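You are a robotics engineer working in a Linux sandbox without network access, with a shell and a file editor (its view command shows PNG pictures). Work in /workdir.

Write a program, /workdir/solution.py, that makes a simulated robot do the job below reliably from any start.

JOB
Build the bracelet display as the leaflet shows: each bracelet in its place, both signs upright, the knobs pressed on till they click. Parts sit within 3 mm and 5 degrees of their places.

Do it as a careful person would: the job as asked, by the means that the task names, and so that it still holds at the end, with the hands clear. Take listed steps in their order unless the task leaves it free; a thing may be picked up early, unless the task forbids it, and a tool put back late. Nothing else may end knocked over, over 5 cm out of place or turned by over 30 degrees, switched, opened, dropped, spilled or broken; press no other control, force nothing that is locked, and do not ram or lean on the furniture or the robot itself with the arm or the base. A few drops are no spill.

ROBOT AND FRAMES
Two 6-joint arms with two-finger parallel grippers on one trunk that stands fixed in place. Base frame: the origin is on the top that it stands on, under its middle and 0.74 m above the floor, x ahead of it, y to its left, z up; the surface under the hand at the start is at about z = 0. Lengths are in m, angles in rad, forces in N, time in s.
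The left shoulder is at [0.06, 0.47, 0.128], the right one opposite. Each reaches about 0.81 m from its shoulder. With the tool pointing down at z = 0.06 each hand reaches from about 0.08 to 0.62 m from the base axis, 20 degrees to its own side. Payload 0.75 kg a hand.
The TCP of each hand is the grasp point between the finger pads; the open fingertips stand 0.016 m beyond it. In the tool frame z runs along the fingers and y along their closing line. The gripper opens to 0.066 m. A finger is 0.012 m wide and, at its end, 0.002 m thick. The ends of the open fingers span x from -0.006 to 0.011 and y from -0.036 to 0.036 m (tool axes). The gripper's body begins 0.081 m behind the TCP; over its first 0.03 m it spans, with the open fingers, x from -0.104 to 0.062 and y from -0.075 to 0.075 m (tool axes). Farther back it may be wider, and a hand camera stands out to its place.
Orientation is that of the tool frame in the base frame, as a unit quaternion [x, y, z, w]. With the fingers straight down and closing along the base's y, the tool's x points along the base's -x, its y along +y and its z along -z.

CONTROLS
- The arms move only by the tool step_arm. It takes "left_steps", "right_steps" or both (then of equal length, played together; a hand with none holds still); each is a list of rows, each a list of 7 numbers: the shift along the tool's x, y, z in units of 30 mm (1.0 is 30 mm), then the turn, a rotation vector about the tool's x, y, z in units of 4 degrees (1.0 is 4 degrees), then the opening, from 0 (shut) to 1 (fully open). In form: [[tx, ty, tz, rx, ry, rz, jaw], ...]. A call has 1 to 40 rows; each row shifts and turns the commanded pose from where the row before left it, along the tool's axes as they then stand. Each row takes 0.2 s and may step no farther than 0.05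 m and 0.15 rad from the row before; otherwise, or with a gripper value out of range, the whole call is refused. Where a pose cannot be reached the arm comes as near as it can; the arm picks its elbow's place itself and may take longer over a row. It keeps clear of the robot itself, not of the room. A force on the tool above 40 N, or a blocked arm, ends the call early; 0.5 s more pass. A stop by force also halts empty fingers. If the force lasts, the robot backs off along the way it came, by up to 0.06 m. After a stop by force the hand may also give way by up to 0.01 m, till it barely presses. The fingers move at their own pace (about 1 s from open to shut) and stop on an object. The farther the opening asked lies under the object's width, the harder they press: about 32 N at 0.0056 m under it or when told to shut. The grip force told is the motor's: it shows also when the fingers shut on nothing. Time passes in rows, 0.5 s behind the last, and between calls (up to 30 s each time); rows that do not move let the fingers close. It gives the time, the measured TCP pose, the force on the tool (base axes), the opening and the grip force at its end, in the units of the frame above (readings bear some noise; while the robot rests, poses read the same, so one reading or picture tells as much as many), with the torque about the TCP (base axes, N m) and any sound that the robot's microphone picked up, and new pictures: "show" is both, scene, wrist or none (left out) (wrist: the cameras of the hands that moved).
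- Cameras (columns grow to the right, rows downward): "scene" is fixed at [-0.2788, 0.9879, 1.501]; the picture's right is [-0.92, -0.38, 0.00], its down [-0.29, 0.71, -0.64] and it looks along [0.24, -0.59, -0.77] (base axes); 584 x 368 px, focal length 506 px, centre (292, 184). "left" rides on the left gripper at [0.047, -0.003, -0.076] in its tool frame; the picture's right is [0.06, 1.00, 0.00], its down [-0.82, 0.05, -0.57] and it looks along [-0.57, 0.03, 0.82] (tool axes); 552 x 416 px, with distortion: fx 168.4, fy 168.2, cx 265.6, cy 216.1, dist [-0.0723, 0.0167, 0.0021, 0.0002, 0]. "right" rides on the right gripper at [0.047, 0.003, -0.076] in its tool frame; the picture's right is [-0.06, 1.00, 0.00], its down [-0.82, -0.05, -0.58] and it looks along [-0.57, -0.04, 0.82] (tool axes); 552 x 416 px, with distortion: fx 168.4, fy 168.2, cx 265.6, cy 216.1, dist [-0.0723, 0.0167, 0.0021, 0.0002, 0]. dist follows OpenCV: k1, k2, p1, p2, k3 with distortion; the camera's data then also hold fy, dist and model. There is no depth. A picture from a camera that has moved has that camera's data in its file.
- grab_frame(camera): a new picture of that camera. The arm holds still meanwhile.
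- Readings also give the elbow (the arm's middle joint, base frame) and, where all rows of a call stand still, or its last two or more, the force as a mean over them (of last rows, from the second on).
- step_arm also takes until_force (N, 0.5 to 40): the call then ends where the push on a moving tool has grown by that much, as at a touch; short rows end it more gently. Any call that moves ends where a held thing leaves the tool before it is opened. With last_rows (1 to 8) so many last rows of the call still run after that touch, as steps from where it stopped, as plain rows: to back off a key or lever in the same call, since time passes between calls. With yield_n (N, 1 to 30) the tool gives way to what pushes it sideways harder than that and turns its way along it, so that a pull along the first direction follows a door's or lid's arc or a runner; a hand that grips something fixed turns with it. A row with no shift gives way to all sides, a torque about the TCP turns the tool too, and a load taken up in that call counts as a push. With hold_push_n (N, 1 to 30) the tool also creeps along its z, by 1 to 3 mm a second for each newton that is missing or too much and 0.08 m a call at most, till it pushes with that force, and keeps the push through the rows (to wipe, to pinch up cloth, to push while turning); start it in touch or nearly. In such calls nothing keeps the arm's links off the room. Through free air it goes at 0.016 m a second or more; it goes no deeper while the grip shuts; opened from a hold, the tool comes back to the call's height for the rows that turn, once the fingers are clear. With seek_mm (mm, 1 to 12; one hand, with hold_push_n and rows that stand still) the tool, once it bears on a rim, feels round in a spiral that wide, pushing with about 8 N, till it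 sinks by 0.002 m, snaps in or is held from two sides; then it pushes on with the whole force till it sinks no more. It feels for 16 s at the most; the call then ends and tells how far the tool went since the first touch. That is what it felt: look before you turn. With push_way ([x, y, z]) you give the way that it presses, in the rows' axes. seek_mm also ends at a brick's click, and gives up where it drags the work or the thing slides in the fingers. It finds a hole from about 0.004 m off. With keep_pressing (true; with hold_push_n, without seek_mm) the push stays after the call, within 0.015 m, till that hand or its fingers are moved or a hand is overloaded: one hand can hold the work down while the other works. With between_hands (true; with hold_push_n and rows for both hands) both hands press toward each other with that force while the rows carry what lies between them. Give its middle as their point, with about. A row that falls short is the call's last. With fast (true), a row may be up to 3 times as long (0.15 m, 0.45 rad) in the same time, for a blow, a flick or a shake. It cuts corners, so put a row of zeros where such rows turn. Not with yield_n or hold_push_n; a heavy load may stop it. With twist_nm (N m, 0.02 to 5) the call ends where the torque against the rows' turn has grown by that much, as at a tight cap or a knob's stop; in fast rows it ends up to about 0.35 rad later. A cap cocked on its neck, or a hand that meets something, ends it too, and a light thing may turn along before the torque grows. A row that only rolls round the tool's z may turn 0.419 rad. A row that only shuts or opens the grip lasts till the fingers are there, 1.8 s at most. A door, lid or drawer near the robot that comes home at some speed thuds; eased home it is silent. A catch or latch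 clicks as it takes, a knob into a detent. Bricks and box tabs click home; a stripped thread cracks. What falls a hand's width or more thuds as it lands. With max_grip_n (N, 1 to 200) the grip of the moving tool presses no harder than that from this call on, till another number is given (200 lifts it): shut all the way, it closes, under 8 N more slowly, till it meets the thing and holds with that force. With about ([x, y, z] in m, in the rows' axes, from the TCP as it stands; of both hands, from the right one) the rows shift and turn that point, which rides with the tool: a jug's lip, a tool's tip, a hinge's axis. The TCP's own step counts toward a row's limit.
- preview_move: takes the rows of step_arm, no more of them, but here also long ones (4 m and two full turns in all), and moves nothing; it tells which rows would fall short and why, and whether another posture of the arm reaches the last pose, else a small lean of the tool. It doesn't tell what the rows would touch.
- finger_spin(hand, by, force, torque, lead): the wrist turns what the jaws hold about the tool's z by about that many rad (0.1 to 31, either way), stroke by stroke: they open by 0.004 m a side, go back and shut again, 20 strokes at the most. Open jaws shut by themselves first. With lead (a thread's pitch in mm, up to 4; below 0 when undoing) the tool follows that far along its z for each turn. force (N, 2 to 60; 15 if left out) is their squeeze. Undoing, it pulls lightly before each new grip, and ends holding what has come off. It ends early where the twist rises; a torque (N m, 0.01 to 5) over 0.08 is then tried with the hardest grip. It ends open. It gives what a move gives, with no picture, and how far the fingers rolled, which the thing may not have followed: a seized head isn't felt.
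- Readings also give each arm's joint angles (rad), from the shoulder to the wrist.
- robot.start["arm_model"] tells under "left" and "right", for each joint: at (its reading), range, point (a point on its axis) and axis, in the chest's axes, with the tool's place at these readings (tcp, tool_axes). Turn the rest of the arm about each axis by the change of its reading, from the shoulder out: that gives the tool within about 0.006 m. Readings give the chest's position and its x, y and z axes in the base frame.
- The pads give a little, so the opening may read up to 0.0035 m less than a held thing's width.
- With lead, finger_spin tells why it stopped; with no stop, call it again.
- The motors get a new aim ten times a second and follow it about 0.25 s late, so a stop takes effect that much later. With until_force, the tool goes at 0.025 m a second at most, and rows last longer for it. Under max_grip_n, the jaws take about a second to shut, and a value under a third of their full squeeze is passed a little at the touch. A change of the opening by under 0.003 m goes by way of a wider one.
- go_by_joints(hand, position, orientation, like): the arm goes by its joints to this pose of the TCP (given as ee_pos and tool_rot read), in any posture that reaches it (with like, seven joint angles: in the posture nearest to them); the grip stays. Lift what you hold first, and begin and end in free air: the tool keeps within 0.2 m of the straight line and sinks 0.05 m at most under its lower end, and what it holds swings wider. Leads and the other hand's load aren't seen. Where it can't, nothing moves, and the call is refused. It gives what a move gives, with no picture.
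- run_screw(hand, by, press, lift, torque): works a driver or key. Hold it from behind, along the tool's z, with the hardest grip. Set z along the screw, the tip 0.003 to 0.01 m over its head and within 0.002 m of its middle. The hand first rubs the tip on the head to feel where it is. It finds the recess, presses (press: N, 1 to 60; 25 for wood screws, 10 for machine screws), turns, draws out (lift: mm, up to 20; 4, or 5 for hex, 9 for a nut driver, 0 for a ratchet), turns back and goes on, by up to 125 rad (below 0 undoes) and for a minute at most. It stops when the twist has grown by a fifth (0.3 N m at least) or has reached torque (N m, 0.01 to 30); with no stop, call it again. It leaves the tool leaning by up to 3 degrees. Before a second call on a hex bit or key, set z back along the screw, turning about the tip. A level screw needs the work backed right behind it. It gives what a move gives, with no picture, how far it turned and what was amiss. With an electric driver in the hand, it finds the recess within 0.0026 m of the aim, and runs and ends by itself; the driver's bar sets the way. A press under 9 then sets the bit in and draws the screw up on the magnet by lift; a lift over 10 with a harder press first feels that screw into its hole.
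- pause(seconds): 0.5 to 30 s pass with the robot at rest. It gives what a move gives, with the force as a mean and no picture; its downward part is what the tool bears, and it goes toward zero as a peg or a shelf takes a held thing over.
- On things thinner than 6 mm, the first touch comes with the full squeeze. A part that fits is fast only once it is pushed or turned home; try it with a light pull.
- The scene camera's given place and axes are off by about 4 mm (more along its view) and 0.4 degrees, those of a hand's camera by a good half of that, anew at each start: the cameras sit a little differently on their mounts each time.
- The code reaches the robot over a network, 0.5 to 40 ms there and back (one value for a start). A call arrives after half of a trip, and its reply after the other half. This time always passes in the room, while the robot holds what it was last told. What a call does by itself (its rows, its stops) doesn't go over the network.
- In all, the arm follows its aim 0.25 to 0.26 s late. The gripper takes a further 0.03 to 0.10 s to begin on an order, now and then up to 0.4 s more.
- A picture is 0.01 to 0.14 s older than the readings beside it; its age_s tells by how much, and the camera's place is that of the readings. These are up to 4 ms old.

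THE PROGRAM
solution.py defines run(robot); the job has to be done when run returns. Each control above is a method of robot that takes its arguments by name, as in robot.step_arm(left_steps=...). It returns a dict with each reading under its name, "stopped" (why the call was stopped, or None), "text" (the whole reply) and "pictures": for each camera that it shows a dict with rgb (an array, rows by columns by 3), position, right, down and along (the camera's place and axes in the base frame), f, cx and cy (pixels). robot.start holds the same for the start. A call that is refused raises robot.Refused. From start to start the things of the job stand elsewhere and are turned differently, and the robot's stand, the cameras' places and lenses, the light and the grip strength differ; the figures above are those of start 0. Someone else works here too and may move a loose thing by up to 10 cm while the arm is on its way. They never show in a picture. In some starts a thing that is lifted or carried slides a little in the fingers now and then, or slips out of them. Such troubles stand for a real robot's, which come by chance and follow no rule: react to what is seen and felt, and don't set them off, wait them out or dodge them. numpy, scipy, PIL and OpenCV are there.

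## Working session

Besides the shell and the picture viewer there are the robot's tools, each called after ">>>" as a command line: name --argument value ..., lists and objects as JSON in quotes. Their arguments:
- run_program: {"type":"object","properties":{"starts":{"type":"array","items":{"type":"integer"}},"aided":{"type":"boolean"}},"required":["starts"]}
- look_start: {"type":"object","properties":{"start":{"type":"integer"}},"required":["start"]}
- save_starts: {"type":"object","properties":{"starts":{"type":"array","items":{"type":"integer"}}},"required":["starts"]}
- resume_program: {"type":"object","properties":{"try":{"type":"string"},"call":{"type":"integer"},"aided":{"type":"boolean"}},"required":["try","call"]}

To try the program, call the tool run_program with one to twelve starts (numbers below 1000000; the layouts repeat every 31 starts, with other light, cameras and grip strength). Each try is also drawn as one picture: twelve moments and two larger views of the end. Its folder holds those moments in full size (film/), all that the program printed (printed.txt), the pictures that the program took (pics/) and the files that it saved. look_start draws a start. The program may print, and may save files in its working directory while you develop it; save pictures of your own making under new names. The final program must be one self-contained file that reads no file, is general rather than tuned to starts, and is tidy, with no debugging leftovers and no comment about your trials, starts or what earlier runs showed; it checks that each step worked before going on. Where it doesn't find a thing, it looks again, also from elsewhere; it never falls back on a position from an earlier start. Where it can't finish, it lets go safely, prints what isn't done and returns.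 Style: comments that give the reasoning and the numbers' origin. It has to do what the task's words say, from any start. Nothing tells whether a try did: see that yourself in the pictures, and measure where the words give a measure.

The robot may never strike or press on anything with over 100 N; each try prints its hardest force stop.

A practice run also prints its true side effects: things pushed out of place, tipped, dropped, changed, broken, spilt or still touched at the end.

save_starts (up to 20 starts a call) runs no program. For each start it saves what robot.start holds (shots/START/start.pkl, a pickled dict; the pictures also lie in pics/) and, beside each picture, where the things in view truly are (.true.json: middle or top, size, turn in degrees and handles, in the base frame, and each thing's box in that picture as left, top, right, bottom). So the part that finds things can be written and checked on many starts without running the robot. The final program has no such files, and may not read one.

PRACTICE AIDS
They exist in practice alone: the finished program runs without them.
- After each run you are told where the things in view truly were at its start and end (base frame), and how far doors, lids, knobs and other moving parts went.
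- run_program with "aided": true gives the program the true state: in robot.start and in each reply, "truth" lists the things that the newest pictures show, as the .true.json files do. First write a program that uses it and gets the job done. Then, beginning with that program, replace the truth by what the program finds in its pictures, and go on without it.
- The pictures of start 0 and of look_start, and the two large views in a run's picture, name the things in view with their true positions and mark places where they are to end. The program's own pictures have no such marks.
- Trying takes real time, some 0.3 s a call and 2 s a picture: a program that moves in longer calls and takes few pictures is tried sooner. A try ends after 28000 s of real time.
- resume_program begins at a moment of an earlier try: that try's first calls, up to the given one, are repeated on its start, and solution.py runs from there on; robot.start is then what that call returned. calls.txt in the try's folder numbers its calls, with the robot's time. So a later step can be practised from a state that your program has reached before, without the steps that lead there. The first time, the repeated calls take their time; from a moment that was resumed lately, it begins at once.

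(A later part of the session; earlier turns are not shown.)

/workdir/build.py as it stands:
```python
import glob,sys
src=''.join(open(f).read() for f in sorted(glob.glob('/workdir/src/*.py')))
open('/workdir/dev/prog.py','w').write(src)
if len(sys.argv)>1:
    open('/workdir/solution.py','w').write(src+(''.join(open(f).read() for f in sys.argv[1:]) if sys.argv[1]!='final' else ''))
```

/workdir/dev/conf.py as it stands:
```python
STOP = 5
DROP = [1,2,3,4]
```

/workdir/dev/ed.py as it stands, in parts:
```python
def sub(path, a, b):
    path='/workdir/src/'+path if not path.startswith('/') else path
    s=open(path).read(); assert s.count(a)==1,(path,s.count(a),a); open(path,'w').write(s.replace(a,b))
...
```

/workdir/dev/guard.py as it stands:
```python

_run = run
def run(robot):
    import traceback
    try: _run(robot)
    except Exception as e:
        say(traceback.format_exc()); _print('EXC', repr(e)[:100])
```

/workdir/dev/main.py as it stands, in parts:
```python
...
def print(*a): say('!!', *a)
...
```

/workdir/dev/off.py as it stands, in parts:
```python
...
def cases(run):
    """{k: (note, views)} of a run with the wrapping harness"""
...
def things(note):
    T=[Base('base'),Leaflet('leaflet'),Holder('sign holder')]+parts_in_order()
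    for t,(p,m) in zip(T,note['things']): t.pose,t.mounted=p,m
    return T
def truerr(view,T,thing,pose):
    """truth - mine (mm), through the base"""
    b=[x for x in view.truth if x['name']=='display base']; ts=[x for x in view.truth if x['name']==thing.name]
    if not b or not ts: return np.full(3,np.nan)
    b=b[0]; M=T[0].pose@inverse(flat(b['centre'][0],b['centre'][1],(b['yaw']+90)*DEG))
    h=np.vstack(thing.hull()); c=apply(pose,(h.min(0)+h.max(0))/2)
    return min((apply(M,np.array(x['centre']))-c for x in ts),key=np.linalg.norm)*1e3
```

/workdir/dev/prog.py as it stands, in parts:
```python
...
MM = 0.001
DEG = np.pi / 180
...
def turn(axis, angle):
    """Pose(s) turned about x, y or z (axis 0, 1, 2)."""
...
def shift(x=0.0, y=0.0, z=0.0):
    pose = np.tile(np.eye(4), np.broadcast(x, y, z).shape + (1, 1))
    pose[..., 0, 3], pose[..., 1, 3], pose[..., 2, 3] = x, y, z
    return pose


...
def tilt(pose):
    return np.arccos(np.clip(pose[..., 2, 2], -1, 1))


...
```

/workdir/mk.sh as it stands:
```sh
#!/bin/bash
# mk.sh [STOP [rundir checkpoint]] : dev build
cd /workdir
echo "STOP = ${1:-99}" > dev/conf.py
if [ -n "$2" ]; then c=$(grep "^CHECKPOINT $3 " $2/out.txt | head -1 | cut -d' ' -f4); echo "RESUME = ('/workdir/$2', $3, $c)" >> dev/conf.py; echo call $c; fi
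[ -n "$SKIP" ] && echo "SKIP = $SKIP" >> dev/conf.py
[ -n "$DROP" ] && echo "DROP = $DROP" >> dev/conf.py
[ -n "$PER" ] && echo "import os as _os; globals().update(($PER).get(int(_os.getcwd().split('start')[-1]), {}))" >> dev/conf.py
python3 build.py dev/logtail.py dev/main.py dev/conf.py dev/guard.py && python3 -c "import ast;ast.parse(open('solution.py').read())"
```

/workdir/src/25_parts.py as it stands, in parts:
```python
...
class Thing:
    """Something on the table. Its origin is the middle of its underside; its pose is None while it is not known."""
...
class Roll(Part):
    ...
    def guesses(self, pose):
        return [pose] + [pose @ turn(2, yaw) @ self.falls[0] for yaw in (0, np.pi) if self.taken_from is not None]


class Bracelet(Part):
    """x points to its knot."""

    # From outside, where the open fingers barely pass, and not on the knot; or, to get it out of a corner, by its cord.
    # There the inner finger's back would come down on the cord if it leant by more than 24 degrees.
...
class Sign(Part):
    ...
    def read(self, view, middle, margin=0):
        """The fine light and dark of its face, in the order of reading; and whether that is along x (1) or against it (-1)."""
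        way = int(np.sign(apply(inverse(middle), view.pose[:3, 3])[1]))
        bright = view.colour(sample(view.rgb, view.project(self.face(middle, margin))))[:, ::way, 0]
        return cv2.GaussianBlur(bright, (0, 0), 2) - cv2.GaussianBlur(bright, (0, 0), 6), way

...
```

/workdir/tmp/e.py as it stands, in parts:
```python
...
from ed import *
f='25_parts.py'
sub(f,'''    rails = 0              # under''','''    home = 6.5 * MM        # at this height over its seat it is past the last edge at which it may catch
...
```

```bash
cd /workdir/dev && cat > e_tmp.py <<'EOF'
from ed import *
sub('25_parts.py','''        return [pose] + [pose @ turn(2, yaw) @ self.falls[0] for yaw in (0, np.pi) if self.taken_from is not None]
''','''        return [pose] + [pose @ turn(2, yaw) @ self.falls[0] for yaw in (0, np.pi) if self.taken_from is not None]

    def measure(self, views, pose, others, reach, spreads=None):
        """On its side, four fifths of its outline fit with its ends swapped; so each look from two sides tries that too."""
        swapped = [pose @ shift(z=76 * MM) @ turn(0, np.pi)] * int(len(views) > 1 and tilt(pose) > 45 * DEG)
        return max((Thing.measure(self, views, way, others, reach, spreads) for way in [pose] + swapped), key=lambda fit: fit[1])
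''')
EOF
python3 e_tmp.py && cd .. && python3 build.py && cd dev && cat > t138.py <<'EOF'
from off import *
import re
for run in sorted(glob.glob('/workdir/runs/04[45]_*')):
    txt=open(run+'/out.txt').read(); ks=[int(k) for k in re.findall(r'look#(\d+) .*t(?:[6-9]\d|1[0-3]\d)\n',txt.split('CHECKPOINT 2')[0])][:4]
    if not ks: continue
    C=cases(run); row=[]
    for k in ks:
        n,V=C[k]; T=things(n); part=T[4]; others=[t for t in T if t is not part and t.pose is not None]
        if tilt(n['pose'])<45*DEG: continue
        f=[Thing.measure(part,V,w,others,12*MM,part.spreads) for w in (n['pose'],n['pose']@shift(z=76*MM)@turn(0,np.pi))]
        row.append('#%d '%k+' vs '.join('%.2f(%.0f)'%(s,np.linalg.norm(truerr(V[0],T,part,p))) for p,s in f))
    print(run[-12:],' | '.join(row))
EOF
timeout 550 python3 -W ignore t138.py
```

```text
044_start236 #15 0.50(6) vs 0.47(19) | #16 0.48(6) vs 0.44(20) | #17 0.46(4) vs 0.47(18)
044_start238 #15 0.95(1) vs 0.67(20) | #20 0.94(3) vs 0.84(30)
044_start244 #13 0.94(2) vs 0.66(25)
044_start248 #15 0.88(2) vs 0.72(19) | #20 0.92(2) vs 0.85(27)
045_start233 #15 0.88(3) vs 0.81(26)
045_start235 #15 0.97(2) vs 0.52(23)
045_start237 #13 0.95(1) vs 0.62(20) | #18 0.93(2) vs 0.71(25)
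045_start239 #15 0.83(26) vs 0.87(2) | #20 0.74(30) vs 0.92(2)
045_start242 #13 0.94(3) vs 0.87(26)
```

```bash
cd /workdir && awk 'length>136{print FILENAME": "FNR": "length}' src/*.py; DROP='[1,2,3,4]' ./mk.sh 5
```

```text
(no output)
```

>>> run_program --starts '[230,233,235,237,239,240,241,243]' --aided true

```text
start 230: the program ran to its end; ended at 574 s after 472 calls; force stops 0; side effects: none; picture: runs/046_start230/film.png
truly, at the start (base frame, m): display base middle [0.376, -0.083, 0.022], turned -90.0 degrees; display roll middle [0.156, 0.245, 0.049], turned 173.0 degrees; display roll middle [0.451, -0.396, 0.049], turned 126.0 degrees; purple bracelet middle [0.061, -0.249, 0.009], turned 1.0 degrees; teal bracelet middle [0.138, 0.058, 0.009], turned -118.0 degrees; pink bracelet middle [0.449, -0.267, 0.009], turned 178.0 degrees; yellow bracelet middle [0.427, 0.12, 0.009], turned -4.0 degrees; white bracelet middle [0.312, 0.115, 0.009], turned 26.0 degrees; grey bracelet middle [0.325, -0.267, 0.009], turned 31.0 degrees; top bar middle [0.121, -0.108, 0.01], turned -120.0 degrees; header sign middle [0.259, -0.375, 0.035], turned -70.0 degrees; price sign middle [0.203, -0.396, 0.03], turned -70.0 degrees; brass knob middle [0.427, 0.254, 0.011], turned 4.0 degrees; brass knob middle [0.276, 0.217, 0.011], turned -139.0 degrees; hand crank middle [0.404, 0.32, 0.031], turned -180.0 degrees; bar rest middle [0.188, -0.153, 0.006], turned -61.0 degrees
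truly, at the end (base frame, m): display base middle [0.376, -0.083, 0.022], turned -90.0 degrees; display roll middle [0.39, -0.02, 0.071], turned -158.0 degrees; display roll middle [0.39, -0.144, 0.071], turned 135.0 degrees; purple bracelet middle [0.385, -0.019, 0.031], turned -154.0 degrees; teal bracelet middle [0.386, -0.143, 0.031], turned 155.0 degrees; pink bracelet middle [0.386, -0.02, 0.049], turned -180.0 degrees; yellow bracelet middle [0.427, 0.12, 0.009], turned -4.0 degrees; white bracelet middle [0.312, 0.115, 0.009], turned 26.0 degrees; grey bracelet middle [0.325, -0.267, 0.009], turned 31.0 degrees; top bar middle [0.121, -0.108, 0.01], turned -120.0 degrees; header sign middle [0.259, -0.375, 0.035], turned -70.0 degrees; price sign middle [0.203, -0.396, 0.03], turned -70.0 degrees; brass knob middle [0.427, 0.254, 0.011], turned 4.0 degrees; brass knob middle [0.276, 0.217, 0.011], turned -139.0 degrees; sign holder middle [0.231, -0.386, 0.01], turned -70.0 degrees; cover plate middle [0.26, 0.397, 0.013], turned -90.0 degrees

start 233: the program ran to its end; ended at 659 s after 565 calls; force stops 0; side effects: none; picture: runs/046_start233/film.png
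truly, at the start (base frame, m): display base middle [0.344, -0.094, 0.022], turned -90.0 degrees; display roll middle [0.39, 0.182, 0.049], turned -175.0 degrees; display roll middle [0.476, -0.054, 0.049], turned 32.0 degrees; purple bracelet middle [0.14, -0.284, 0.009], turned 3.0 degrees; teal bracelet middle [0.383, 0.096, 0.009], turned 154.0 degrees; pink bracelet middle [0.406, -0.341, 0.009], turned 10.0 degrees; yellow bracelet middle [0.551, 0.213, 0.009], turned 167.0 degrees; white bracelet middle [0.207, 0.23, 0.009], turned -133.0 degrees; grey bracelet middle [0.086, -0.121, 0.009], turned -1.0 degrees; top bar middle [0.185, 0.066, 0.01], turned -148.0 degrees; header sign middle [0.292, -0.363, 0.035], turned -79.0 degrees; price sign middle [0.233, -0.374, 0.03], turned -79.0 degrees; brass knob middle [0.328, 0.175, 0.011], turned -153.0 degrees; brass knob middle [0.467, 0.044, 0.011], turned -77.0 degrees; bar rest middle [0.21, -0.08, 0.006], turned -90.0 degrees; hand crank middle [0.404, 0.32, 0.031], turned -180.0 degrees
truly, at the end (base frame, m): display base middle [0.343, -0.093, 0.022], turned -90.0 degrees; display roll middle [0.357, -0.031, 0.071], turned -161.0 degrees; display roll middle [0.357, -0.156, 0.071], turned 31.0 degrees; purple bracelet middle [0.353, -0.033, 0.031], turned -156.0 degrees; teal bracelet middle [0.35, -0.156, 0.031], turned 156.0 degrees; pink bracelet middle [0.353, -0.033, 0.049], turned -180.0 degrees; yellow bracelet middle [0.551, 0.213, 0.009], turned 167.0 degrees; white bracelet middle [0.207, 0.23, 0.009], turned -133.0 degrees; grey bracelet middle [0.086, -0.121, 0.009], turned -1.0 degrees; top bar middle [0.185, 0.066, 0.01], turned -148.0 degrees; header sign middle [0.292, -0.363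, 0.035], turned -79.0 degrees; price sign middle [0.233, -0.374, 0.03], turned -79.0 degrees; brass knob middle [0.328, 0.175, 0.011], turned -153.0 degrees; brass knob middle [0.467, 0.044, 0.011], turned -77.0 degrees; cover plate middle [0.26, 0.397, 0.013], turned -90.0 degrees; sign holder middle [0.263, -0.368, 0.01], turned -79.0 degrees

start 235: the program ran to its end; ended at 1074 s after 850 calls; force stops 0; side effects: none; picture: runs/046_start235/film.png
truly, at the start (base frame, m): display base middle [0.354, -0.079, 0.022], turned -90.0 degrees; display roll middle [0.417, 0.234, 0.049], turned -150.0 degrees; display roll middle [0.473, -0.08, 0.049], turned -40.0 degrees; purple bracelet middle [0.107, -0.298, 0.009], turned -153.0 degrees; teal bracelet middle [0.141, 0.056, 0.009], turned -80.0 degrees; pink bracelet middle [0.414, -0.251, 0.009], turned 101.0 degrees; yellow bracelet middle [0.446, 0.098, 0.009], turned -19.0 degrees; white bracelet middle [0.27, 0.143, 0.009], turned -107.0 degrees; grey bracelet middle [0.228, -0.251, 0.009], turned -179.0 degrees; top bar middle [0.135, -0.088, 0.01], turned -70.0 degrees; header sign middle [0.298, -0.36, 0.035], turned -91.0 degrees; price sign middle [0.238, -0.359, 0.03], turned -91.0 degrees; brass knob middle [0.112, 0.125, 0.011], turned 9.0 degrees; brass knob middle [0.239, 0.049, 0.011], turned -159.0 degrees; bar rest middle [0.2, -0.086, 0.006], turned -99.0 degrees; leaflet middle [0.619, -0.075, 0.133], turned -90.0 degrees
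truly, at the end (base frame, m): display base middle [0.354, -0.078, 0.022], turned -90.0 degrees; display roll middle [0.367, -0.016, 0.071], turned -143.0 degrees; display roll middle [0.368, -0.141, 0.071], turned -101.0 degrees; purple bracelet middle [0.364, -0.018, 0.031], turned -155.0 degrees; teal bracelet middle [0.366, -0.14, 0.031], turned 155.0 degrees; pink bracelet middle [0.426, -0.129, 0.029], turned 130.0 degrees; yellow bracelet middle [0.446, 0.098, 0.009], turned -19.0 degrees; white bracelet middle [0.27, 0.143, 0.009], turned -107.0 degrees; grey bracelet middle [0.228, -0.251, 0.009], turned -179.0 degrees; top bar middle [0.135, -0.088, 0.01], turned -70.0 degrees; header sign middle [0.298, -0.36, 0.035], turned -91.0 degrees; price sign middle [0.238, -0.359, 0.03], turned -91.0 degrees; brass knob middle [0.112, 0.125, 0.011], turned 9.0 degrees; brass knob middle [0.239, 0.049, 0.011], turned -159.0 degrees; cover plate middle [0.26, 0.397, 0.013], turned -90.0 degrees; sign holder middle [0.268, -0.36, 0.01], turned -91.0 degrees

start 237: the program ran to its end; ended at 657 s after 570 calls; force stops 0; side effects: none; picture: runs/046_start237/film.png
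truly, at the start (base frame, m): display base middle [0.339, -0.079, 0.022], turned -85.0 degrees; display roll middle [0.341, 0.241, 0.049], turned -62.0 degrees; display roll middle [0.413, -0.428, 0.049], turned -6.0 degrees; purple bracelet middle [0.143, -0.2, 0.009], turned -145.0 degrees; teal bracelet middle [0.167, 0.039, 0.009], turned 142.0 degrees; pink bracelet middle [0.44, -0.273, 0.009], turned 4.0 degrees; yellow bracelet middle [0.455, 0.099, 0.009], turned -18.0 degrees; white bracelet middle [0.31, 0.132, 0.009], turned 23.0 degrees; grey bracelet middle [0.33, -0.262, 0.009], turned 29.0 degrees; top bar middle [0.462, -0.058, 0.01], turned -94.0 degrees; header sign middle [0.352, -0.381, 0.035], turned -81.0 degrees; price sign middle [0.292, -0.39, 0.03], turned -81.0 degrees; brass knob middle [0.466, 0.181, 0.011], turned 145.0 degrees; brass knob middle [0.13, -0.055, 0.011], turned -103.0 degrees; hand crank middle [0.404, 0.32, 0.031], turned -180.0 degrees; sign holder middle [0.322, -0.386, 0.01], turned -81.0 degrees
truly, at the end (base frame, m): display base middle [0.339, -0.078, 0.022], turned -84.0 degrees; display roll middle [0.347, -0.016, 0.071], turned -42.0 degrees; display roll middle [0.358, -0.139, 0.071], turned 93.0 degrees; purple bracelet middle [0.345, -0.018, 0.031], turned -151.0 degrees; teal bracelet middle [0.355, -0.138, 0.031], turned 161.0 degrees; pink bracelet middle [0.344, -0.017, 0.049], turned -174.0 degrees; yellow bracelet middle [0.455, 0.099, 0.009], turned -18.0 degrees; white bracelet middle [0.31, 0.132, 0.009], turned 23.0 degrees; grey bracelet middle [0.33, -0.261, 0.009], turned 28.0 degrees; top bar middle [0.463, -0.057, 0.01], turned -93.0 degrees; header sign middle [0.352, -0.381, 0.035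], turned -81.0 degrees; price sign middle [0.292, -0.391, 0.03], turned -81.0 degrees; brass knob middle [0.466, 0.181, 0.011], turned 145.0 degrees; brass knob middle [0.13, -0.055, 0.011], turned -103.0 degrees; cover plate middle [0.26, 0.397, 0.013], turned -90.0 degrees; sign holder middle [0.322, -0.386, 0.01], turned -81.0 degrees

start 239: the program ran to its end; ended at 531 s after 444 calls; force stops 0; side effects: none; picture: runs/046_start239/film.png
truly, at the start (base frame, m): display base middle [0.372, -0.08, 0.022], turned -89.0 degrees; display roll middle [0.333, 0.212, 0.049], turned -69.0 degrees; display roll middle [0.238, -0.403, 0.049], turned -21.0 degrees; purple bracelet middle [0.397, -0.439, 0.009], turned 147.0 degrees; teal bracelet middle [0.087, -0.092, 0.009], turned -173.0 degrees; pink bracelet middle [0.446, -0.325, 0.009], turned 156.0 degrees; yellow bracelet middle [0.519, 0.179, 0.009], turned 63.0 degrees; white bracelet middle [0.224, 0.116, 0.009], turned -39.0 degrees; grey bracelet middle [0.336, -0.274, 0.009], turned 8.0 degrees; top bar middle [0.257, -0.047, 0.015], turned -75.0 degrees; header sign middle [0.203, -0.267, 0.035], turned -99.0 degrees; price sign middle [0.144, -0.257, 0.03], turned -99.0 degrees; brass knob middle [0.484, -0.014, 0.011], turned -40.0 degrees; brass knob middle [0.231, 0.24, 0.011], turned -109.0 degrees; bar rest middle [0.23, -0.092, 0.006], turned -76.0 degrees; sign holder middle [0.173, -0.262, 0.01], turned -99.0 degrees
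truly, at the end (base frame, m): display base middle [0.372, -0.08, 0.022], turned -89.0 degrees; display roll middle [0.384, -0.018, 0.071], turned -54.0 degrees; display roll middle [0.387, -0.142, 0.071], turned -47.0 degrees; purple bracelet middle [0.381, -0.019, 0.031], turned -154.0 degrees; teal bracelet middle [0.383, -0.14, 0.031], turned 157.0 degrees; pink bracelet middle [0.381, -0.02, 0.049], turned -179.0 degrees; yellow bracelet middle [0.519, 0.179, 0.009], turned 63.0 degrees; white bracelet middle [0.224, 0.116, 0.009], turned -39.0 degrees; grey bracelet middle [0.336, -0.274, 0.009], turned 10.0 degrees; top bar middle [0.257, -0.047, 0.015], turned -75.0 degrees; header sign middle [0.203, -0.267, 0.035], turned -99.0 degrees; price sign middle [0.144, -0.257, 0.03], turned -99.0 degrees; brass knob middle [0.484, -0.014, 0.011], turned -40.0 degrees; brass knob middle [0.231, 0.24, 0.011], turned -109.0 degrees; cover plate middle [0.26, 0.397, 0.013], turned -90.0 degrees; cord hook middle [0.39, 0.475, 0.029], turned -90.0 degrees

start 240: the program ran to its end; ended at 696 s after 620 calls; force stops 0; side effects: none; picture: runs/046_start240/film.png
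truly, at the start (base frame, m): display base middle [0.337, -0.079, 0.022], turned -91.0 degrees; display roll middle [0.145, 0.225, 0.049], turned -14.0 degrees; display roll middle [0.449, -0.099, 0.049], turned 163.0 degrees; purple bracelet middle [0.091, -0.234, 0.009], turned -25.0 degrees; teal bracelet middle [0.22, 0.035, 0.009], turned 0.0 degrees; pink bracelet middle [0.449, -0.266, 0.009], turned 21.0 degrees; yellow bracelet middle [0.407, 0.114, 0.009], turned 65.0 degrees; white bracelet middle [0.284, 0.144, 0.009], turned -6.0 degrees; grey bracelet middle [0.387, -0.438, 0.009], turned 59.0 degrees; top bar middle [0.13, -0.093, 0.01], turned -85.0 degrees; header sign middle [0.291, -0.371, 0.035], turned -117.0 degrees; price sign middle [0.238, -0.344, 0.03], turned -117.0 degrees; brass knob middle [0.147, 0.079, 0.011], turned 151.0 degrees; brass knob middle [0.215, 0.15, 0.011], turned 28.0 degrees; sign holder middle [0.265, -0.358, 0.01], turned -117.0 degrees; bar rest middle [0.21, -0.08, 0.006], turned -90.0 degrees
truly, at the end (base frame, m): display base middle [0.338, -0.079, 0.022], turned -91.0 degrees; display roll middle [0.354, -0.017, 0.071], turned 26.0 degrees; display roll middle [0.351, -0.142, 0.071], turned 69.0 degrees; purple bracelet middle [0.35, -0.019, 0.031], turned -156.0 degrees; teal bracelet middle [0.348, -0.139, 0.031], turned 152.0 degrees; pink bracelet middle [0.351, -0.017, 0.049], turned 179.0 degrees; yellow bracelet middle [0.407, 0.114, 0.009], turned 65.0 degrees; white bracelet middle [0.284, 0.144, 0.009], turned -6.0 degrees; grey bracelet middle [0.387, -0.438, 0.009], turned 59.0 degrees; top bar middle [0.13, -0.093, 0.01], turned -85.0 degrees; header sign middle [0.291, -0.371, 0.035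], turned -117.0 degrees; price sign middle [0.238, -0.344, 0.03], turned -117.0 degrees; brass knob middle [0.147, 0.079, 0.011], turned 151.0 degrees; brass knob middle [0.215, 0.15, 0.011], turned 28.0 degrees; cover plate middle [0.26, 0.397, 0.013], turned -90.0 degrees; sign holder middle [0.265, -0.358, 0.01], turned -117.0 degrees

start 241: the program ran to its end; ended at 683 s after 570 calls; force stops 0; side effects: none; picture: runs/046_start241/film.png
truly, at the start (base frame, m): display base middle [0.315, -0.097, 0.022], turned -90.0 degrees; display roll middle [0.479, 0.041, 0.049], turned 23.0 degrees; display roll middle [0.247, -0.416, 0.049], turned -122.0 degrees; purple bracelet middle [0.136, -0.253, 0.009], turned 69.0 degrees; teal bracelet middle [0.167, 0.121, 0.009], turned -130.0 degrees; pink bracelet middle [0.469, -0.272, 0.009], turned -101.0 degrees; yellow bracelet middle [0.49, 0.199, 0.009], turned -19.0 degrees; white bracelet middle [0.371, 0.115, 0.009], turned 47.0 degrees; grey bracelet middle [0.363, -0.427, 0.009], turned 92.0 degrees; top bar middle [0.12, -0.08, 0.017], turned 121.0 degrees; header sign middle [0.326, -0.299, 0.035], turned -72.0 degrees; price sign middle [0.269, -0.317, 0.03], turned -72.0 degrees; brass knob middle [0.458, -0.049, 0.011], turned 64.0 degrees; brass knob middle [0.171, 0.204, 0.011], turned -90.0 degrees; sign holder middle [0.298, -0.308, 0.01], turned -72.0 degrees; hand crank middle [0.404, 0.32, 0.031], turned -180.0 degrees
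truly, at the end (base frame, m): display base middle [0.315, -0.097, 0.022], turned -90.0 degrees; display roll middle [0.33, -0.035, 0.071], turned -46.0 degrees; display roll middle [0.33, -0.159, 0.071], turned -157.0 degrees; purple bracelet middle [0.326, -0.035, 0.031], turned -156.0 degrees; teal bracelet middle [0.327, -0.158, 0.031], turned 155.0 degrees; pink bracelet middle [0.326, -0.035, 0.049], turned 179.0 degrees; yellow bracelet middle [0.49, 0.199, 0.009], turned -19.0 degrees; white bracelet middle [0.371, 0.115, 0.009], turned 47.0 degrees; grey bracelet middle [0.365, -0.429, 0.009], turned 91.0 degrees; top bar middle [0.12, -0.08, 0.017], turned 121.0 degrees; header sign middle [0.326, -0.3, 0.035], turned -72.0 degrees; price sign middle [0.267, -0.318, 0.03], turned -73.0 degrees; brass knob middle [0.458, -0.049, 0.011], turned 64.0 degrees; brass knob middle [0.171, 0.204, 0.011], turned -90.0 degrees; sign holder middle [0.297, -0.309, 0.01], turned -73.0 degrees; peg board middle [0.4, 0.4, 0.013], turned -90.0 degrees

start 243: the program ran to its end; ended at 778 s after 693 calls; force stops 0; side effects: none; picture: runs/046_start243/film.png
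truly, at the start (base frame, m): display base middle [0.342, -0.091, 0.022], turned -91.0 degrees; display roll middle [0.43, 0.079, 0.049], turned -123.0 degrees; display roll middle [0.197, -0.266, 0.049], turned 164.0 degrees; purple bracelet middle [0.091, -0.24, 0.009], turned -144.0 degrees; teal bracelet middle [0.099, 0.238, 0.009], turned -139.0 degrees; pink bracelet middle [0.476, -0.301, 0.009], turned -3.0 degrees; yellow bracelet middle [0.507, 0.232, 0.009], turned 61.0 degrees; white bracelet middle [0.039, 0.108, 0.009], turned -100.0 degrees; grey bracelet middle [0.279, -0.288, 0.009], turned -78.0 degrees; top bar middle [0.125, -0.058, 0.01], turned -127.0 degrees; header sign middle [0.37, -0.396, 0.035], turned -85.0 degrees; price sign middle [0.311, -0.401, 0.03], turned -85.0 degrees; brass knob middle [0.244, 0.158, 0.011], turned -65.0 degrees; brass knob middle [0.374, 0.224, 0.011], turned -49.0 degrees; bar rest middle [0.167, -0.082, 0.006], turned -116.0 degrees; hand crank middle [0.404, 0.32, 0.031], turned -180.0 degrees
truly, at the end (base frame, m): display base middle [0.341, -0.092, 0.022], turned -92.0 degrees; display roll middle [0.357, -0.03, 0.071], turned -144.0 degrees; display roll middle [0.354, -0.154, 0.071], turned 155.0 degrees; purple bracelet middle [0.355, -0.032, 0.031], turned -156.0 degrees; teal bracelet middle [0.35, -0.153, 0.031], turned 152.0 degrees; pink bracelet middle [0.354, -0.03, 0.049], turned 177.0 degrees; yellow bracelet middle [0.507, 0.232, 0.009], turned 61.0 degrees; white bracelet middle [0.039, 0.108, 0.009], turned -100.0 degrees; grey bracelet middle [0.279, -0.288, 0.009], turned -78.0 degrees; top bar middle [0.125, -0.058, 0.01], turned -127.0 degrees; header sign middle [0.37,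 -0.396, 0.035], turned -85.0 degrees; price sign middle [0.311, -0.401, 0.03], turned -85.0 degrees; brass knob middle [0.244, 0.158, 0.011], turned -65.0 degrees; brass knob middle [0.374, 0.224, 0.011], turned -49.0 degrees; cover plate middle [0.26, 0.397, 0.013], turned -90.0 degrees; sign holder middle [0.34, -0.399, 0.01], turned -85.0 degrees
```

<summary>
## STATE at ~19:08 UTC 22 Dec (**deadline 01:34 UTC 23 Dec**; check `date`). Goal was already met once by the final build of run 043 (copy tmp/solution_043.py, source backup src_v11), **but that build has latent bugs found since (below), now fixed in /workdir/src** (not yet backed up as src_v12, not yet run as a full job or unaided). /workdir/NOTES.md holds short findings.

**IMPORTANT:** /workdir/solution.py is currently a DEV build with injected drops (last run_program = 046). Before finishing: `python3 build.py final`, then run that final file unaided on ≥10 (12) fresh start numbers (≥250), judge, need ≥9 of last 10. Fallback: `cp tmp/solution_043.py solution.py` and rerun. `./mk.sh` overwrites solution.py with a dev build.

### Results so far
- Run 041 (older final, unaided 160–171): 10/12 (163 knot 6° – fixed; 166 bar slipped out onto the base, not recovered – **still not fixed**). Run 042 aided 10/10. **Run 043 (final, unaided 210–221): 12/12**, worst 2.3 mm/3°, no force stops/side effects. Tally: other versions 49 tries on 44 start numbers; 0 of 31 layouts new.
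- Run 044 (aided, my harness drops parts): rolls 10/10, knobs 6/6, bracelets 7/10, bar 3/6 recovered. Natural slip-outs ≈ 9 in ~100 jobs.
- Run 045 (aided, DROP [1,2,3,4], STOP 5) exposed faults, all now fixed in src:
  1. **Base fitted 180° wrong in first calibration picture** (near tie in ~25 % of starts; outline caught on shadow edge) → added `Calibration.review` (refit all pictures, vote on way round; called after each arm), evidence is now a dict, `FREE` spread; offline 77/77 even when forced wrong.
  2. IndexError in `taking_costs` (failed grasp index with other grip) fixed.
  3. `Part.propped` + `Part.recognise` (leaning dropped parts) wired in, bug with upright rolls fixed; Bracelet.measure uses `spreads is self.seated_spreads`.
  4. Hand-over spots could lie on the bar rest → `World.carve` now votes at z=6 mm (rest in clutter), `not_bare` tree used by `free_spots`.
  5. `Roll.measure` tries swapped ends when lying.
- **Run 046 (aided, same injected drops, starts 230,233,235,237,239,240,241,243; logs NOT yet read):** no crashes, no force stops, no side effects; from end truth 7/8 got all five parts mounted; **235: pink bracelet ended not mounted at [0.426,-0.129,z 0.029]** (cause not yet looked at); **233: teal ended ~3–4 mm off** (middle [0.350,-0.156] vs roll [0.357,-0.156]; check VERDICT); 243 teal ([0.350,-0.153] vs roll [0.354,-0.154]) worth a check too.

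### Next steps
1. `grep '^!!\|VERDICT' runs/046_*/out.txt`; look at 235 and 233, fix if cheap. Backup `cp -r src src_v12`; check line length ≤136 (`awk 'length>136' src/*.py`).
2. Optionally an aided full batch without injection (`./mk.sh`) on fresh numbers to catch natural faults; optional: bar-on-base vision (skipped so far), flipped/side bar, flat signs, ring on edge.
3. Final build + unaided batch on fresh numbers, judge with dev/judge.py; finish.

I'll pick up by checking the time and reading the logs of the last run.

```bash
cd /workdir && ls runs | tail -12 && grep -H '^!!\|VERDICT' runs/046_*/out.txt | cut -c1-260 | head -120
```

```text
045_start237
045_start239
045_start240
045_start242
046_start230
046_start233
046_start235
046_start237
046_start239
046_start240
046_start241
046_start243
runs/046_start230/out.txt:!! DROP display roll 9 13 [387.3 -144.2 124.5]
runs/046_start230/out.txt:!! display roll: injected drop
runs/046_start230/out.txt:!! display roll: it isn't where it was
runs/046_start230/out.txt:!! find display roll [410.0 -180.3 22.9] T[-0.5 1.6 0.7]
runs/046_start230/out.txt:!! DROP purple bracelet 25 29 [382.8 -18.2 153.8]
runs/046_start230/out.txt:!! purple bracelet: injected drop
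runs/046_start230/out.txt:!! DROP teal bracelet 3 16 [259.1 -2.2 140.1]
runs/046_start230/out.txt:!! teal bracelet: injected drop
runs/046_start230/out.txt:!! find teal bracelet [194.4 39.8 0.0] T[-0.7 0.3 0.6]y-1
runs/046_start230/out.txt:!! teal bracelet: it has been moved
runs/046_start230/out.txt:!! teal bracelet: it isn't where it was
runs/046_start230/out.txt:!! find teal bracelet [250.5 55.7 0.0] T[-0.8 -2.2 0.4]y2
runs/046_start230/out.txt:!! DROP pink bracelet 10 15 [391.3 -14.4 180.6]
runs/046_start230/out.txt:!! pink bracelet: injected drop
runs/046_start230/out.txt:!! pink bracelet: it isn't in the fingers
runs/046_start230/out.txt:!! pink bracelet: it isn't where it was
runs/046_start230/out.txt:!! find pink bracelet [449.7 -43.5 14.5] T[-3.9 1.0 1.8]y-88t29
runs/046_start230/out.txt:!! RESULT  338.4/-12/20/0 head 320.0/-100/20/0
runs/046_start230/out.txt:!! RESULT  338.4/-12/20/0 head 320.0/-100/20/0
runs/046_start230/out.txt:!! Not done: yellow bracelet, white bracelet, grey bracelet, top bar, brass knob, brass knob, price sign, header sign
runs/046_start230/out.txt:VERDICT disp 1.0/0/0/0 disp 1.0/0/-0/0 purp 4.0/0/1/0 teal 1.5/0/0/0 pink 1.4/0/0/0 yell 267.4/-40/176/0 whit 157.0/-58/-129/0 grey 140.8/-58/-174/0 top  270.2/-100/-30/0 bras 263.9/-110/-0/0 bras 379.5/-110/-0/0 pric 338.4/-12/20/0 h
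runs/046_start233/out.txt:!! DROP display roll 6 10 [351.0 -157.4 129.5]
runs/046_start233/out.txt:!! display roll: injected drop
runs/046_start233/out.txt:!! display roll: it isn't where it was
runs/046_start233/out.txt:!! find display roll [396.7 -112.3 22.0] T[-0.1 -0.3 0.4]
runs/046_start233/out.txt:!! DROP purple bracelet 9 25 [253.4 -164.8 140.0]
runs/046_start233/out.txt:!! purple bracelet: injected drop
runs/046_start233/out.txt:!! find purple bracelet [220.7 -209.1 0.0] T[0.8 -1.7 0.9]y-0
runs/046_start233/out.txt:!! DROP teal bracelet 4 14 [383.0 -49.1 180.6]
runs/046_start233/out.txt:!! teal bracelet: injected drop
runs/046_start233/out.txt:!! find teal bracelet [391.2 42.2 10.9] T[-0.1 -2.4 1.7]y4t25
runs/046_start233/out.txt:!! DROP pink bracelet 16 26 [384.5 -86.6 180.9]
runs/046_start233/out.txt:!! pink bracelet: injected drop
runs/046_start233/out.txt:!! find pink bracelet [397.8 -124.8 22.0] T[5.8 2.0 -0.5]y123t48
runs/046_start233/out.txt:!! pink bracelet: the fingers are held up
runs/046_start233/out.txt:!! pink bracelet: the fingers are held up
runs/046_start233/out.txt:!! pink bracelet: it isn't in the fingers
runs/046_start233/out.txt:!! find pink bracelet [434.1 -137.3 0.0] T[-0.2 -2.5 10.7]y6t21
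runs/046_start233/out.txt:!! RESULT  288.5/-12/11/0 head 277.7/-100/11/0
runs/046_start233/out.txt:!! RESULT  288.5/-12/11/0 head 277.7/-100/11/0
runs/046_start233/out.txt:!! Not done: yellow bracelet, white bracelet, grey bracelet, top bar, brass knob, brass knob, price sign, header sign
runs/046_start233/out.txt:VERDICT disp 0.0/0/0/0 disp 1.0/0/0/0 purp 1.5/0/-1/0 teal 4.8/0/1/0 pink 2.2/0/0/0 yell 416.8/-40/-13/0 whit 301.9/-58/72/0 grey 276.1/-58/154/0 top  234.2/-100/-58/0 bras 133.1/-110/-0/0 bras 227.4/-110/-0/0 pric 288.5/-12/11/0 head
runs/046_start235/out.txt:!! DROP display roll 5 7 [356.6 -143.6 127.1]
runs/046_start235/out.txt:!! display roll: injected drop
runs/046_start235/out.txt:!! display roll: it isn't where it was
runs/046_start235/out.txt:!! find display roll [383.2 -127.3 22.0] T[0.2 0.4 0.1]
runs/046_start235/out.txt:!! DROP purple bracelet 18 21 [359.4 -18.0 154.4]
runs/046_start235/out.txt:!! purple bracelet: injected drop
runs/046_start235/out.txt:!! teal bracelet: it isn't where it was
runs/046_start235/out.txt:!! find teal bracelet [171.9 149.5 0.0] T[-0.1 0.3 -0.6]y3
runs/046_start235/out.txt:!! DROP teal bracelet 5 20 [279.3 41.3 143.7]
runs/046_start235/out.txt:!! teal bracelet: injected drop
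runs/046_start235/out.txt:!! find teal bracelet [230.4 99.0 8.9] T[0.6 0.3 -0.4]y1t17
runs/046_start235/out.txt:!! DROP pink bracelet 8 19 [399.7 -80.3 218.9]
runs/046_start235/out.txt:!! pink bracelet: injected drop
runs/046_start235/out.txt:!! find pink bracelet [417.3 -130.8 15.3] T[1.0 0.1 5.0]y3t41
runs/046_start235/out.txt:!! pink bracelet: it isn't where it was
runs/046_start235/out.txt:!! find pink bracelet [417.3 -129.6 15.8] T[1.0 -1.2 4.5]y5t41
runs/046_start235/out.txt:!! pink bracelet: it isn't where it was
runs/046_start235/out.txt:!! find pink bracelet [417.2 -129.5 16.0] T[1.2 -1.2 4.3]y4t41
runs/046_start235/out.txt:!! pink bracelet: it isn't where it was
runs/046_start235/out.txt:!! find pink bracelet [417.2 -129.4 15.8] T[1.1 -1.3 4.5]y4t41
runs/046_start235/out.txt:!! pink bracelet: it isn't where it was
runs/046_start235/out.txt:!! find pink bracelet [417.2 -129.8 15.8] T[1.1 -0.9 4.5]y4t41
runs/046_start235/out.txt:!! pink bracelet: it isn't where it was
runs/046_start235/out.txt:!! find pink bracelet [417.1 -129.5 15.8] T[1.2 -1.3 4.5]y4t41
runs/046_start235/out.txt:!! pink bracelet: it isn't where it was
runs/046_start235/out.txt:!! find pink bracelet [417.1 -129.5 15.9] T[1.2 -1.3 4.4]y5t41
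runs/046_start235/out.txt:!! pink bracelet: it isn't where it was
runs/046_start235/out.txt:!! find pink bracelet [417.2 -129.3 15.8] T[1.1 -1.4 4.5]y5t41
runs/046_start235/out.txt:!! pink bracelet: it isn't where it was
runs/046_start235/out.txt:!! find pink bracelet [417.2 -129.5 15.9] T[1.1 -1.2 4.4]y4t41
runs/046_start235/out.txt:!! pink bracelet: it isn't where it was
runs/046_start235/out.txt:!! find pink bracelet [417.4 -129.7 15.7] T[0.9 -1.0 4.6]y4t41
runs/046_start235/out.txt:!! pink bracelet: it isn't where it was
runs/046_start235/out.txt:!! find pink bracelet [417.4 -129.4 15.7] T[0.9 -1.4 4.6]y5t41
runs/046_start235/out.txt:!! pink bracelet: it isn't where it was
runs/046_start235/out.txt:!! find pink bracelet [417.2 -129.2 15.8] T[1.1 -1.5 4.5]y4t41
runs/046_start235/out.txt:!! pink bracelet: it isn't where it was
runs/046_start235/out.txt:!! find pink bracelet [417.2 -129.1 15.8] T[1.1 -1.6 4.5]y3t41
runs/046_start235/out.txt:!! pink bracelet: it isn't where it was
runs/046_start235/out.txt:!! find pink bracelet [417.3 -129.8 15.8] T[1.0 -1.0 4.5]y5t41
runs/046_start235/out.txt:!! pink bracelet: it isn't where it was
runs/046_start235/out.txt:!! find pink bracelet [417.1 -129.6 15.9] T[1.2 -1.2 4.4]y5t41
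runs/046_start235/out.txt:!! pink bracelet: it isn't where it was
runs/046_start235/out.txt:!! find pink bracelet [416.9 -129.5 15.9] T[1.4 -1.3 4.5]y5t41
runs/046_start235/out.txt:!! pink bracelet: it isn't where it was
runs/046_start235/out.txt:!! find pink bracelet [417.8 -129.6 15.9] T[0.6 -1.6 4.6]y4t41
runs/046_start235/out.txt:!! pink bracelet: it isn't where it was
runs/046_start235/out.txt:!! find pink bracelet [417.4 -129.4 15.9] T[1.0 -1.4 4.4]y4t41
runs/046_start235/out.txt:!! pink bracelet: it isn't where it was
runs/046_start235/out.txt:!! find pink bracelet [417.4 -129.3 15.8] T[1.0 -1.5 4.5]y4t41
runs/046_start235/out.txt:!! pink bracelet: it isn't where it was
runs/046_start235/out.txt:!! find pink bracelet [417.2 -129.5 16.0] T[1.1 -1.3 4.3]y5t41
runs/046_start235/out.txt:!! pink bracelet: it isn't where it was
runs/046_start235/out.txt:!! find pink bracelet [417.6 -129.8 16.0] T[0.8 -1.5 4.5]y5t41
runs/046_start235/out.txt:!! pink bracelet: it isn't where it was
runs/046_start235/out.txt:!! find pink bracelet [417.7 -129.3 15.6] T[0.6 -1.4 4.7]y4t41
runs/046_start235/out.txt:!! pink bracelet: it isn't where it was
runs/046_start235/out.txt:!! find pink bracelet [417.4 -129.4 15.7] T[1.0 -1.3 4.6]y4t41
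runs/046_start235/out.txt:!! pink bracelet: it isn't where it was
runs/046_start235/out.txt:!! Giving up: the pink bracelet won't go into its place.
runs/046_start235/out.txt:!! Not done: pink bracelet, yellow bracelet, white bracelet, grey bracelet, top bar, brass knob, brass knob, price sign, header sign
runs/046_start235/out.txt:VERDICT disp 1.0/0/0/0 disp 1.0/0/0/0 purp 1.5/0/0/0 teal 1.5/0/0/0 pink 129.9/-48/-50/41 yell 250.5/-40/161/0 whit 188.8/-58/98/0 grey 176.3/-58/-24/0 top  233.2/-100/20/0 bras 144.5/-110/0/0 bras 228.8/-110/0/0 pric 290.0/-12/-1/0 h
runs/046_start237/out.txt:!! DROP display roll 7 15 [387.7 -200.7 172.0]
runs/046_start237/out.txt:!! display roll: injected drop
runs/046_start237/out.txt:!! find display roll False
runs/046_start237/out.txt:!! find display roll [406.7 -302.7 17.5] T[0.4 -0.7 -0.4]t90
runs/046_start237/out.txt:!! DROP purple bracelet 5 17 [229.6 -82.0 165.3]
runs/046_start237/out.txt:!! purple bracelet: injected drop
runs/046_start237/out.txt:!! find purple bracelet [178.5 -131.6 0.0] T[-3.3 -3.8 6.9]y-147t13
runs/046_start237/out.txt:!! DROP teal bracelet 6 13 [344.4 -117.3 187.9]
runs/046_start237/out.txt:!! teal bracelet: injected drop
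runs/046_start237/out.txt:!! find teal bracelet [271.1 -42.5 17.1] T[-2.7 -1.2 -0.6]y148t41
runs/046_start237/out.txt:!! DROP pink bracelet 12 27 [405.1 -110.5 164.7]
runs/046_start237/out.txt:!! pink bracelet: injected drop
runs/046_start237/out.txt:!! find pink bracelet [413.1 -142.2 15.8] T[-0.5 -3.1 4.0]y3t40
runs/046_start237/out.txt:!! RESULT  308.4/-12/3/0 head 304.5/-100/3/0
runs/046_start237/out.txt:!! RESULT  308.4/-12/3/0 head 304.5/-100/3/0
runs/046_start237/out.txt:!! Not done: yellow bracelet, white bracelet, grey bracelet, top bar, brass knob, brass knob, price sign, header sign
```

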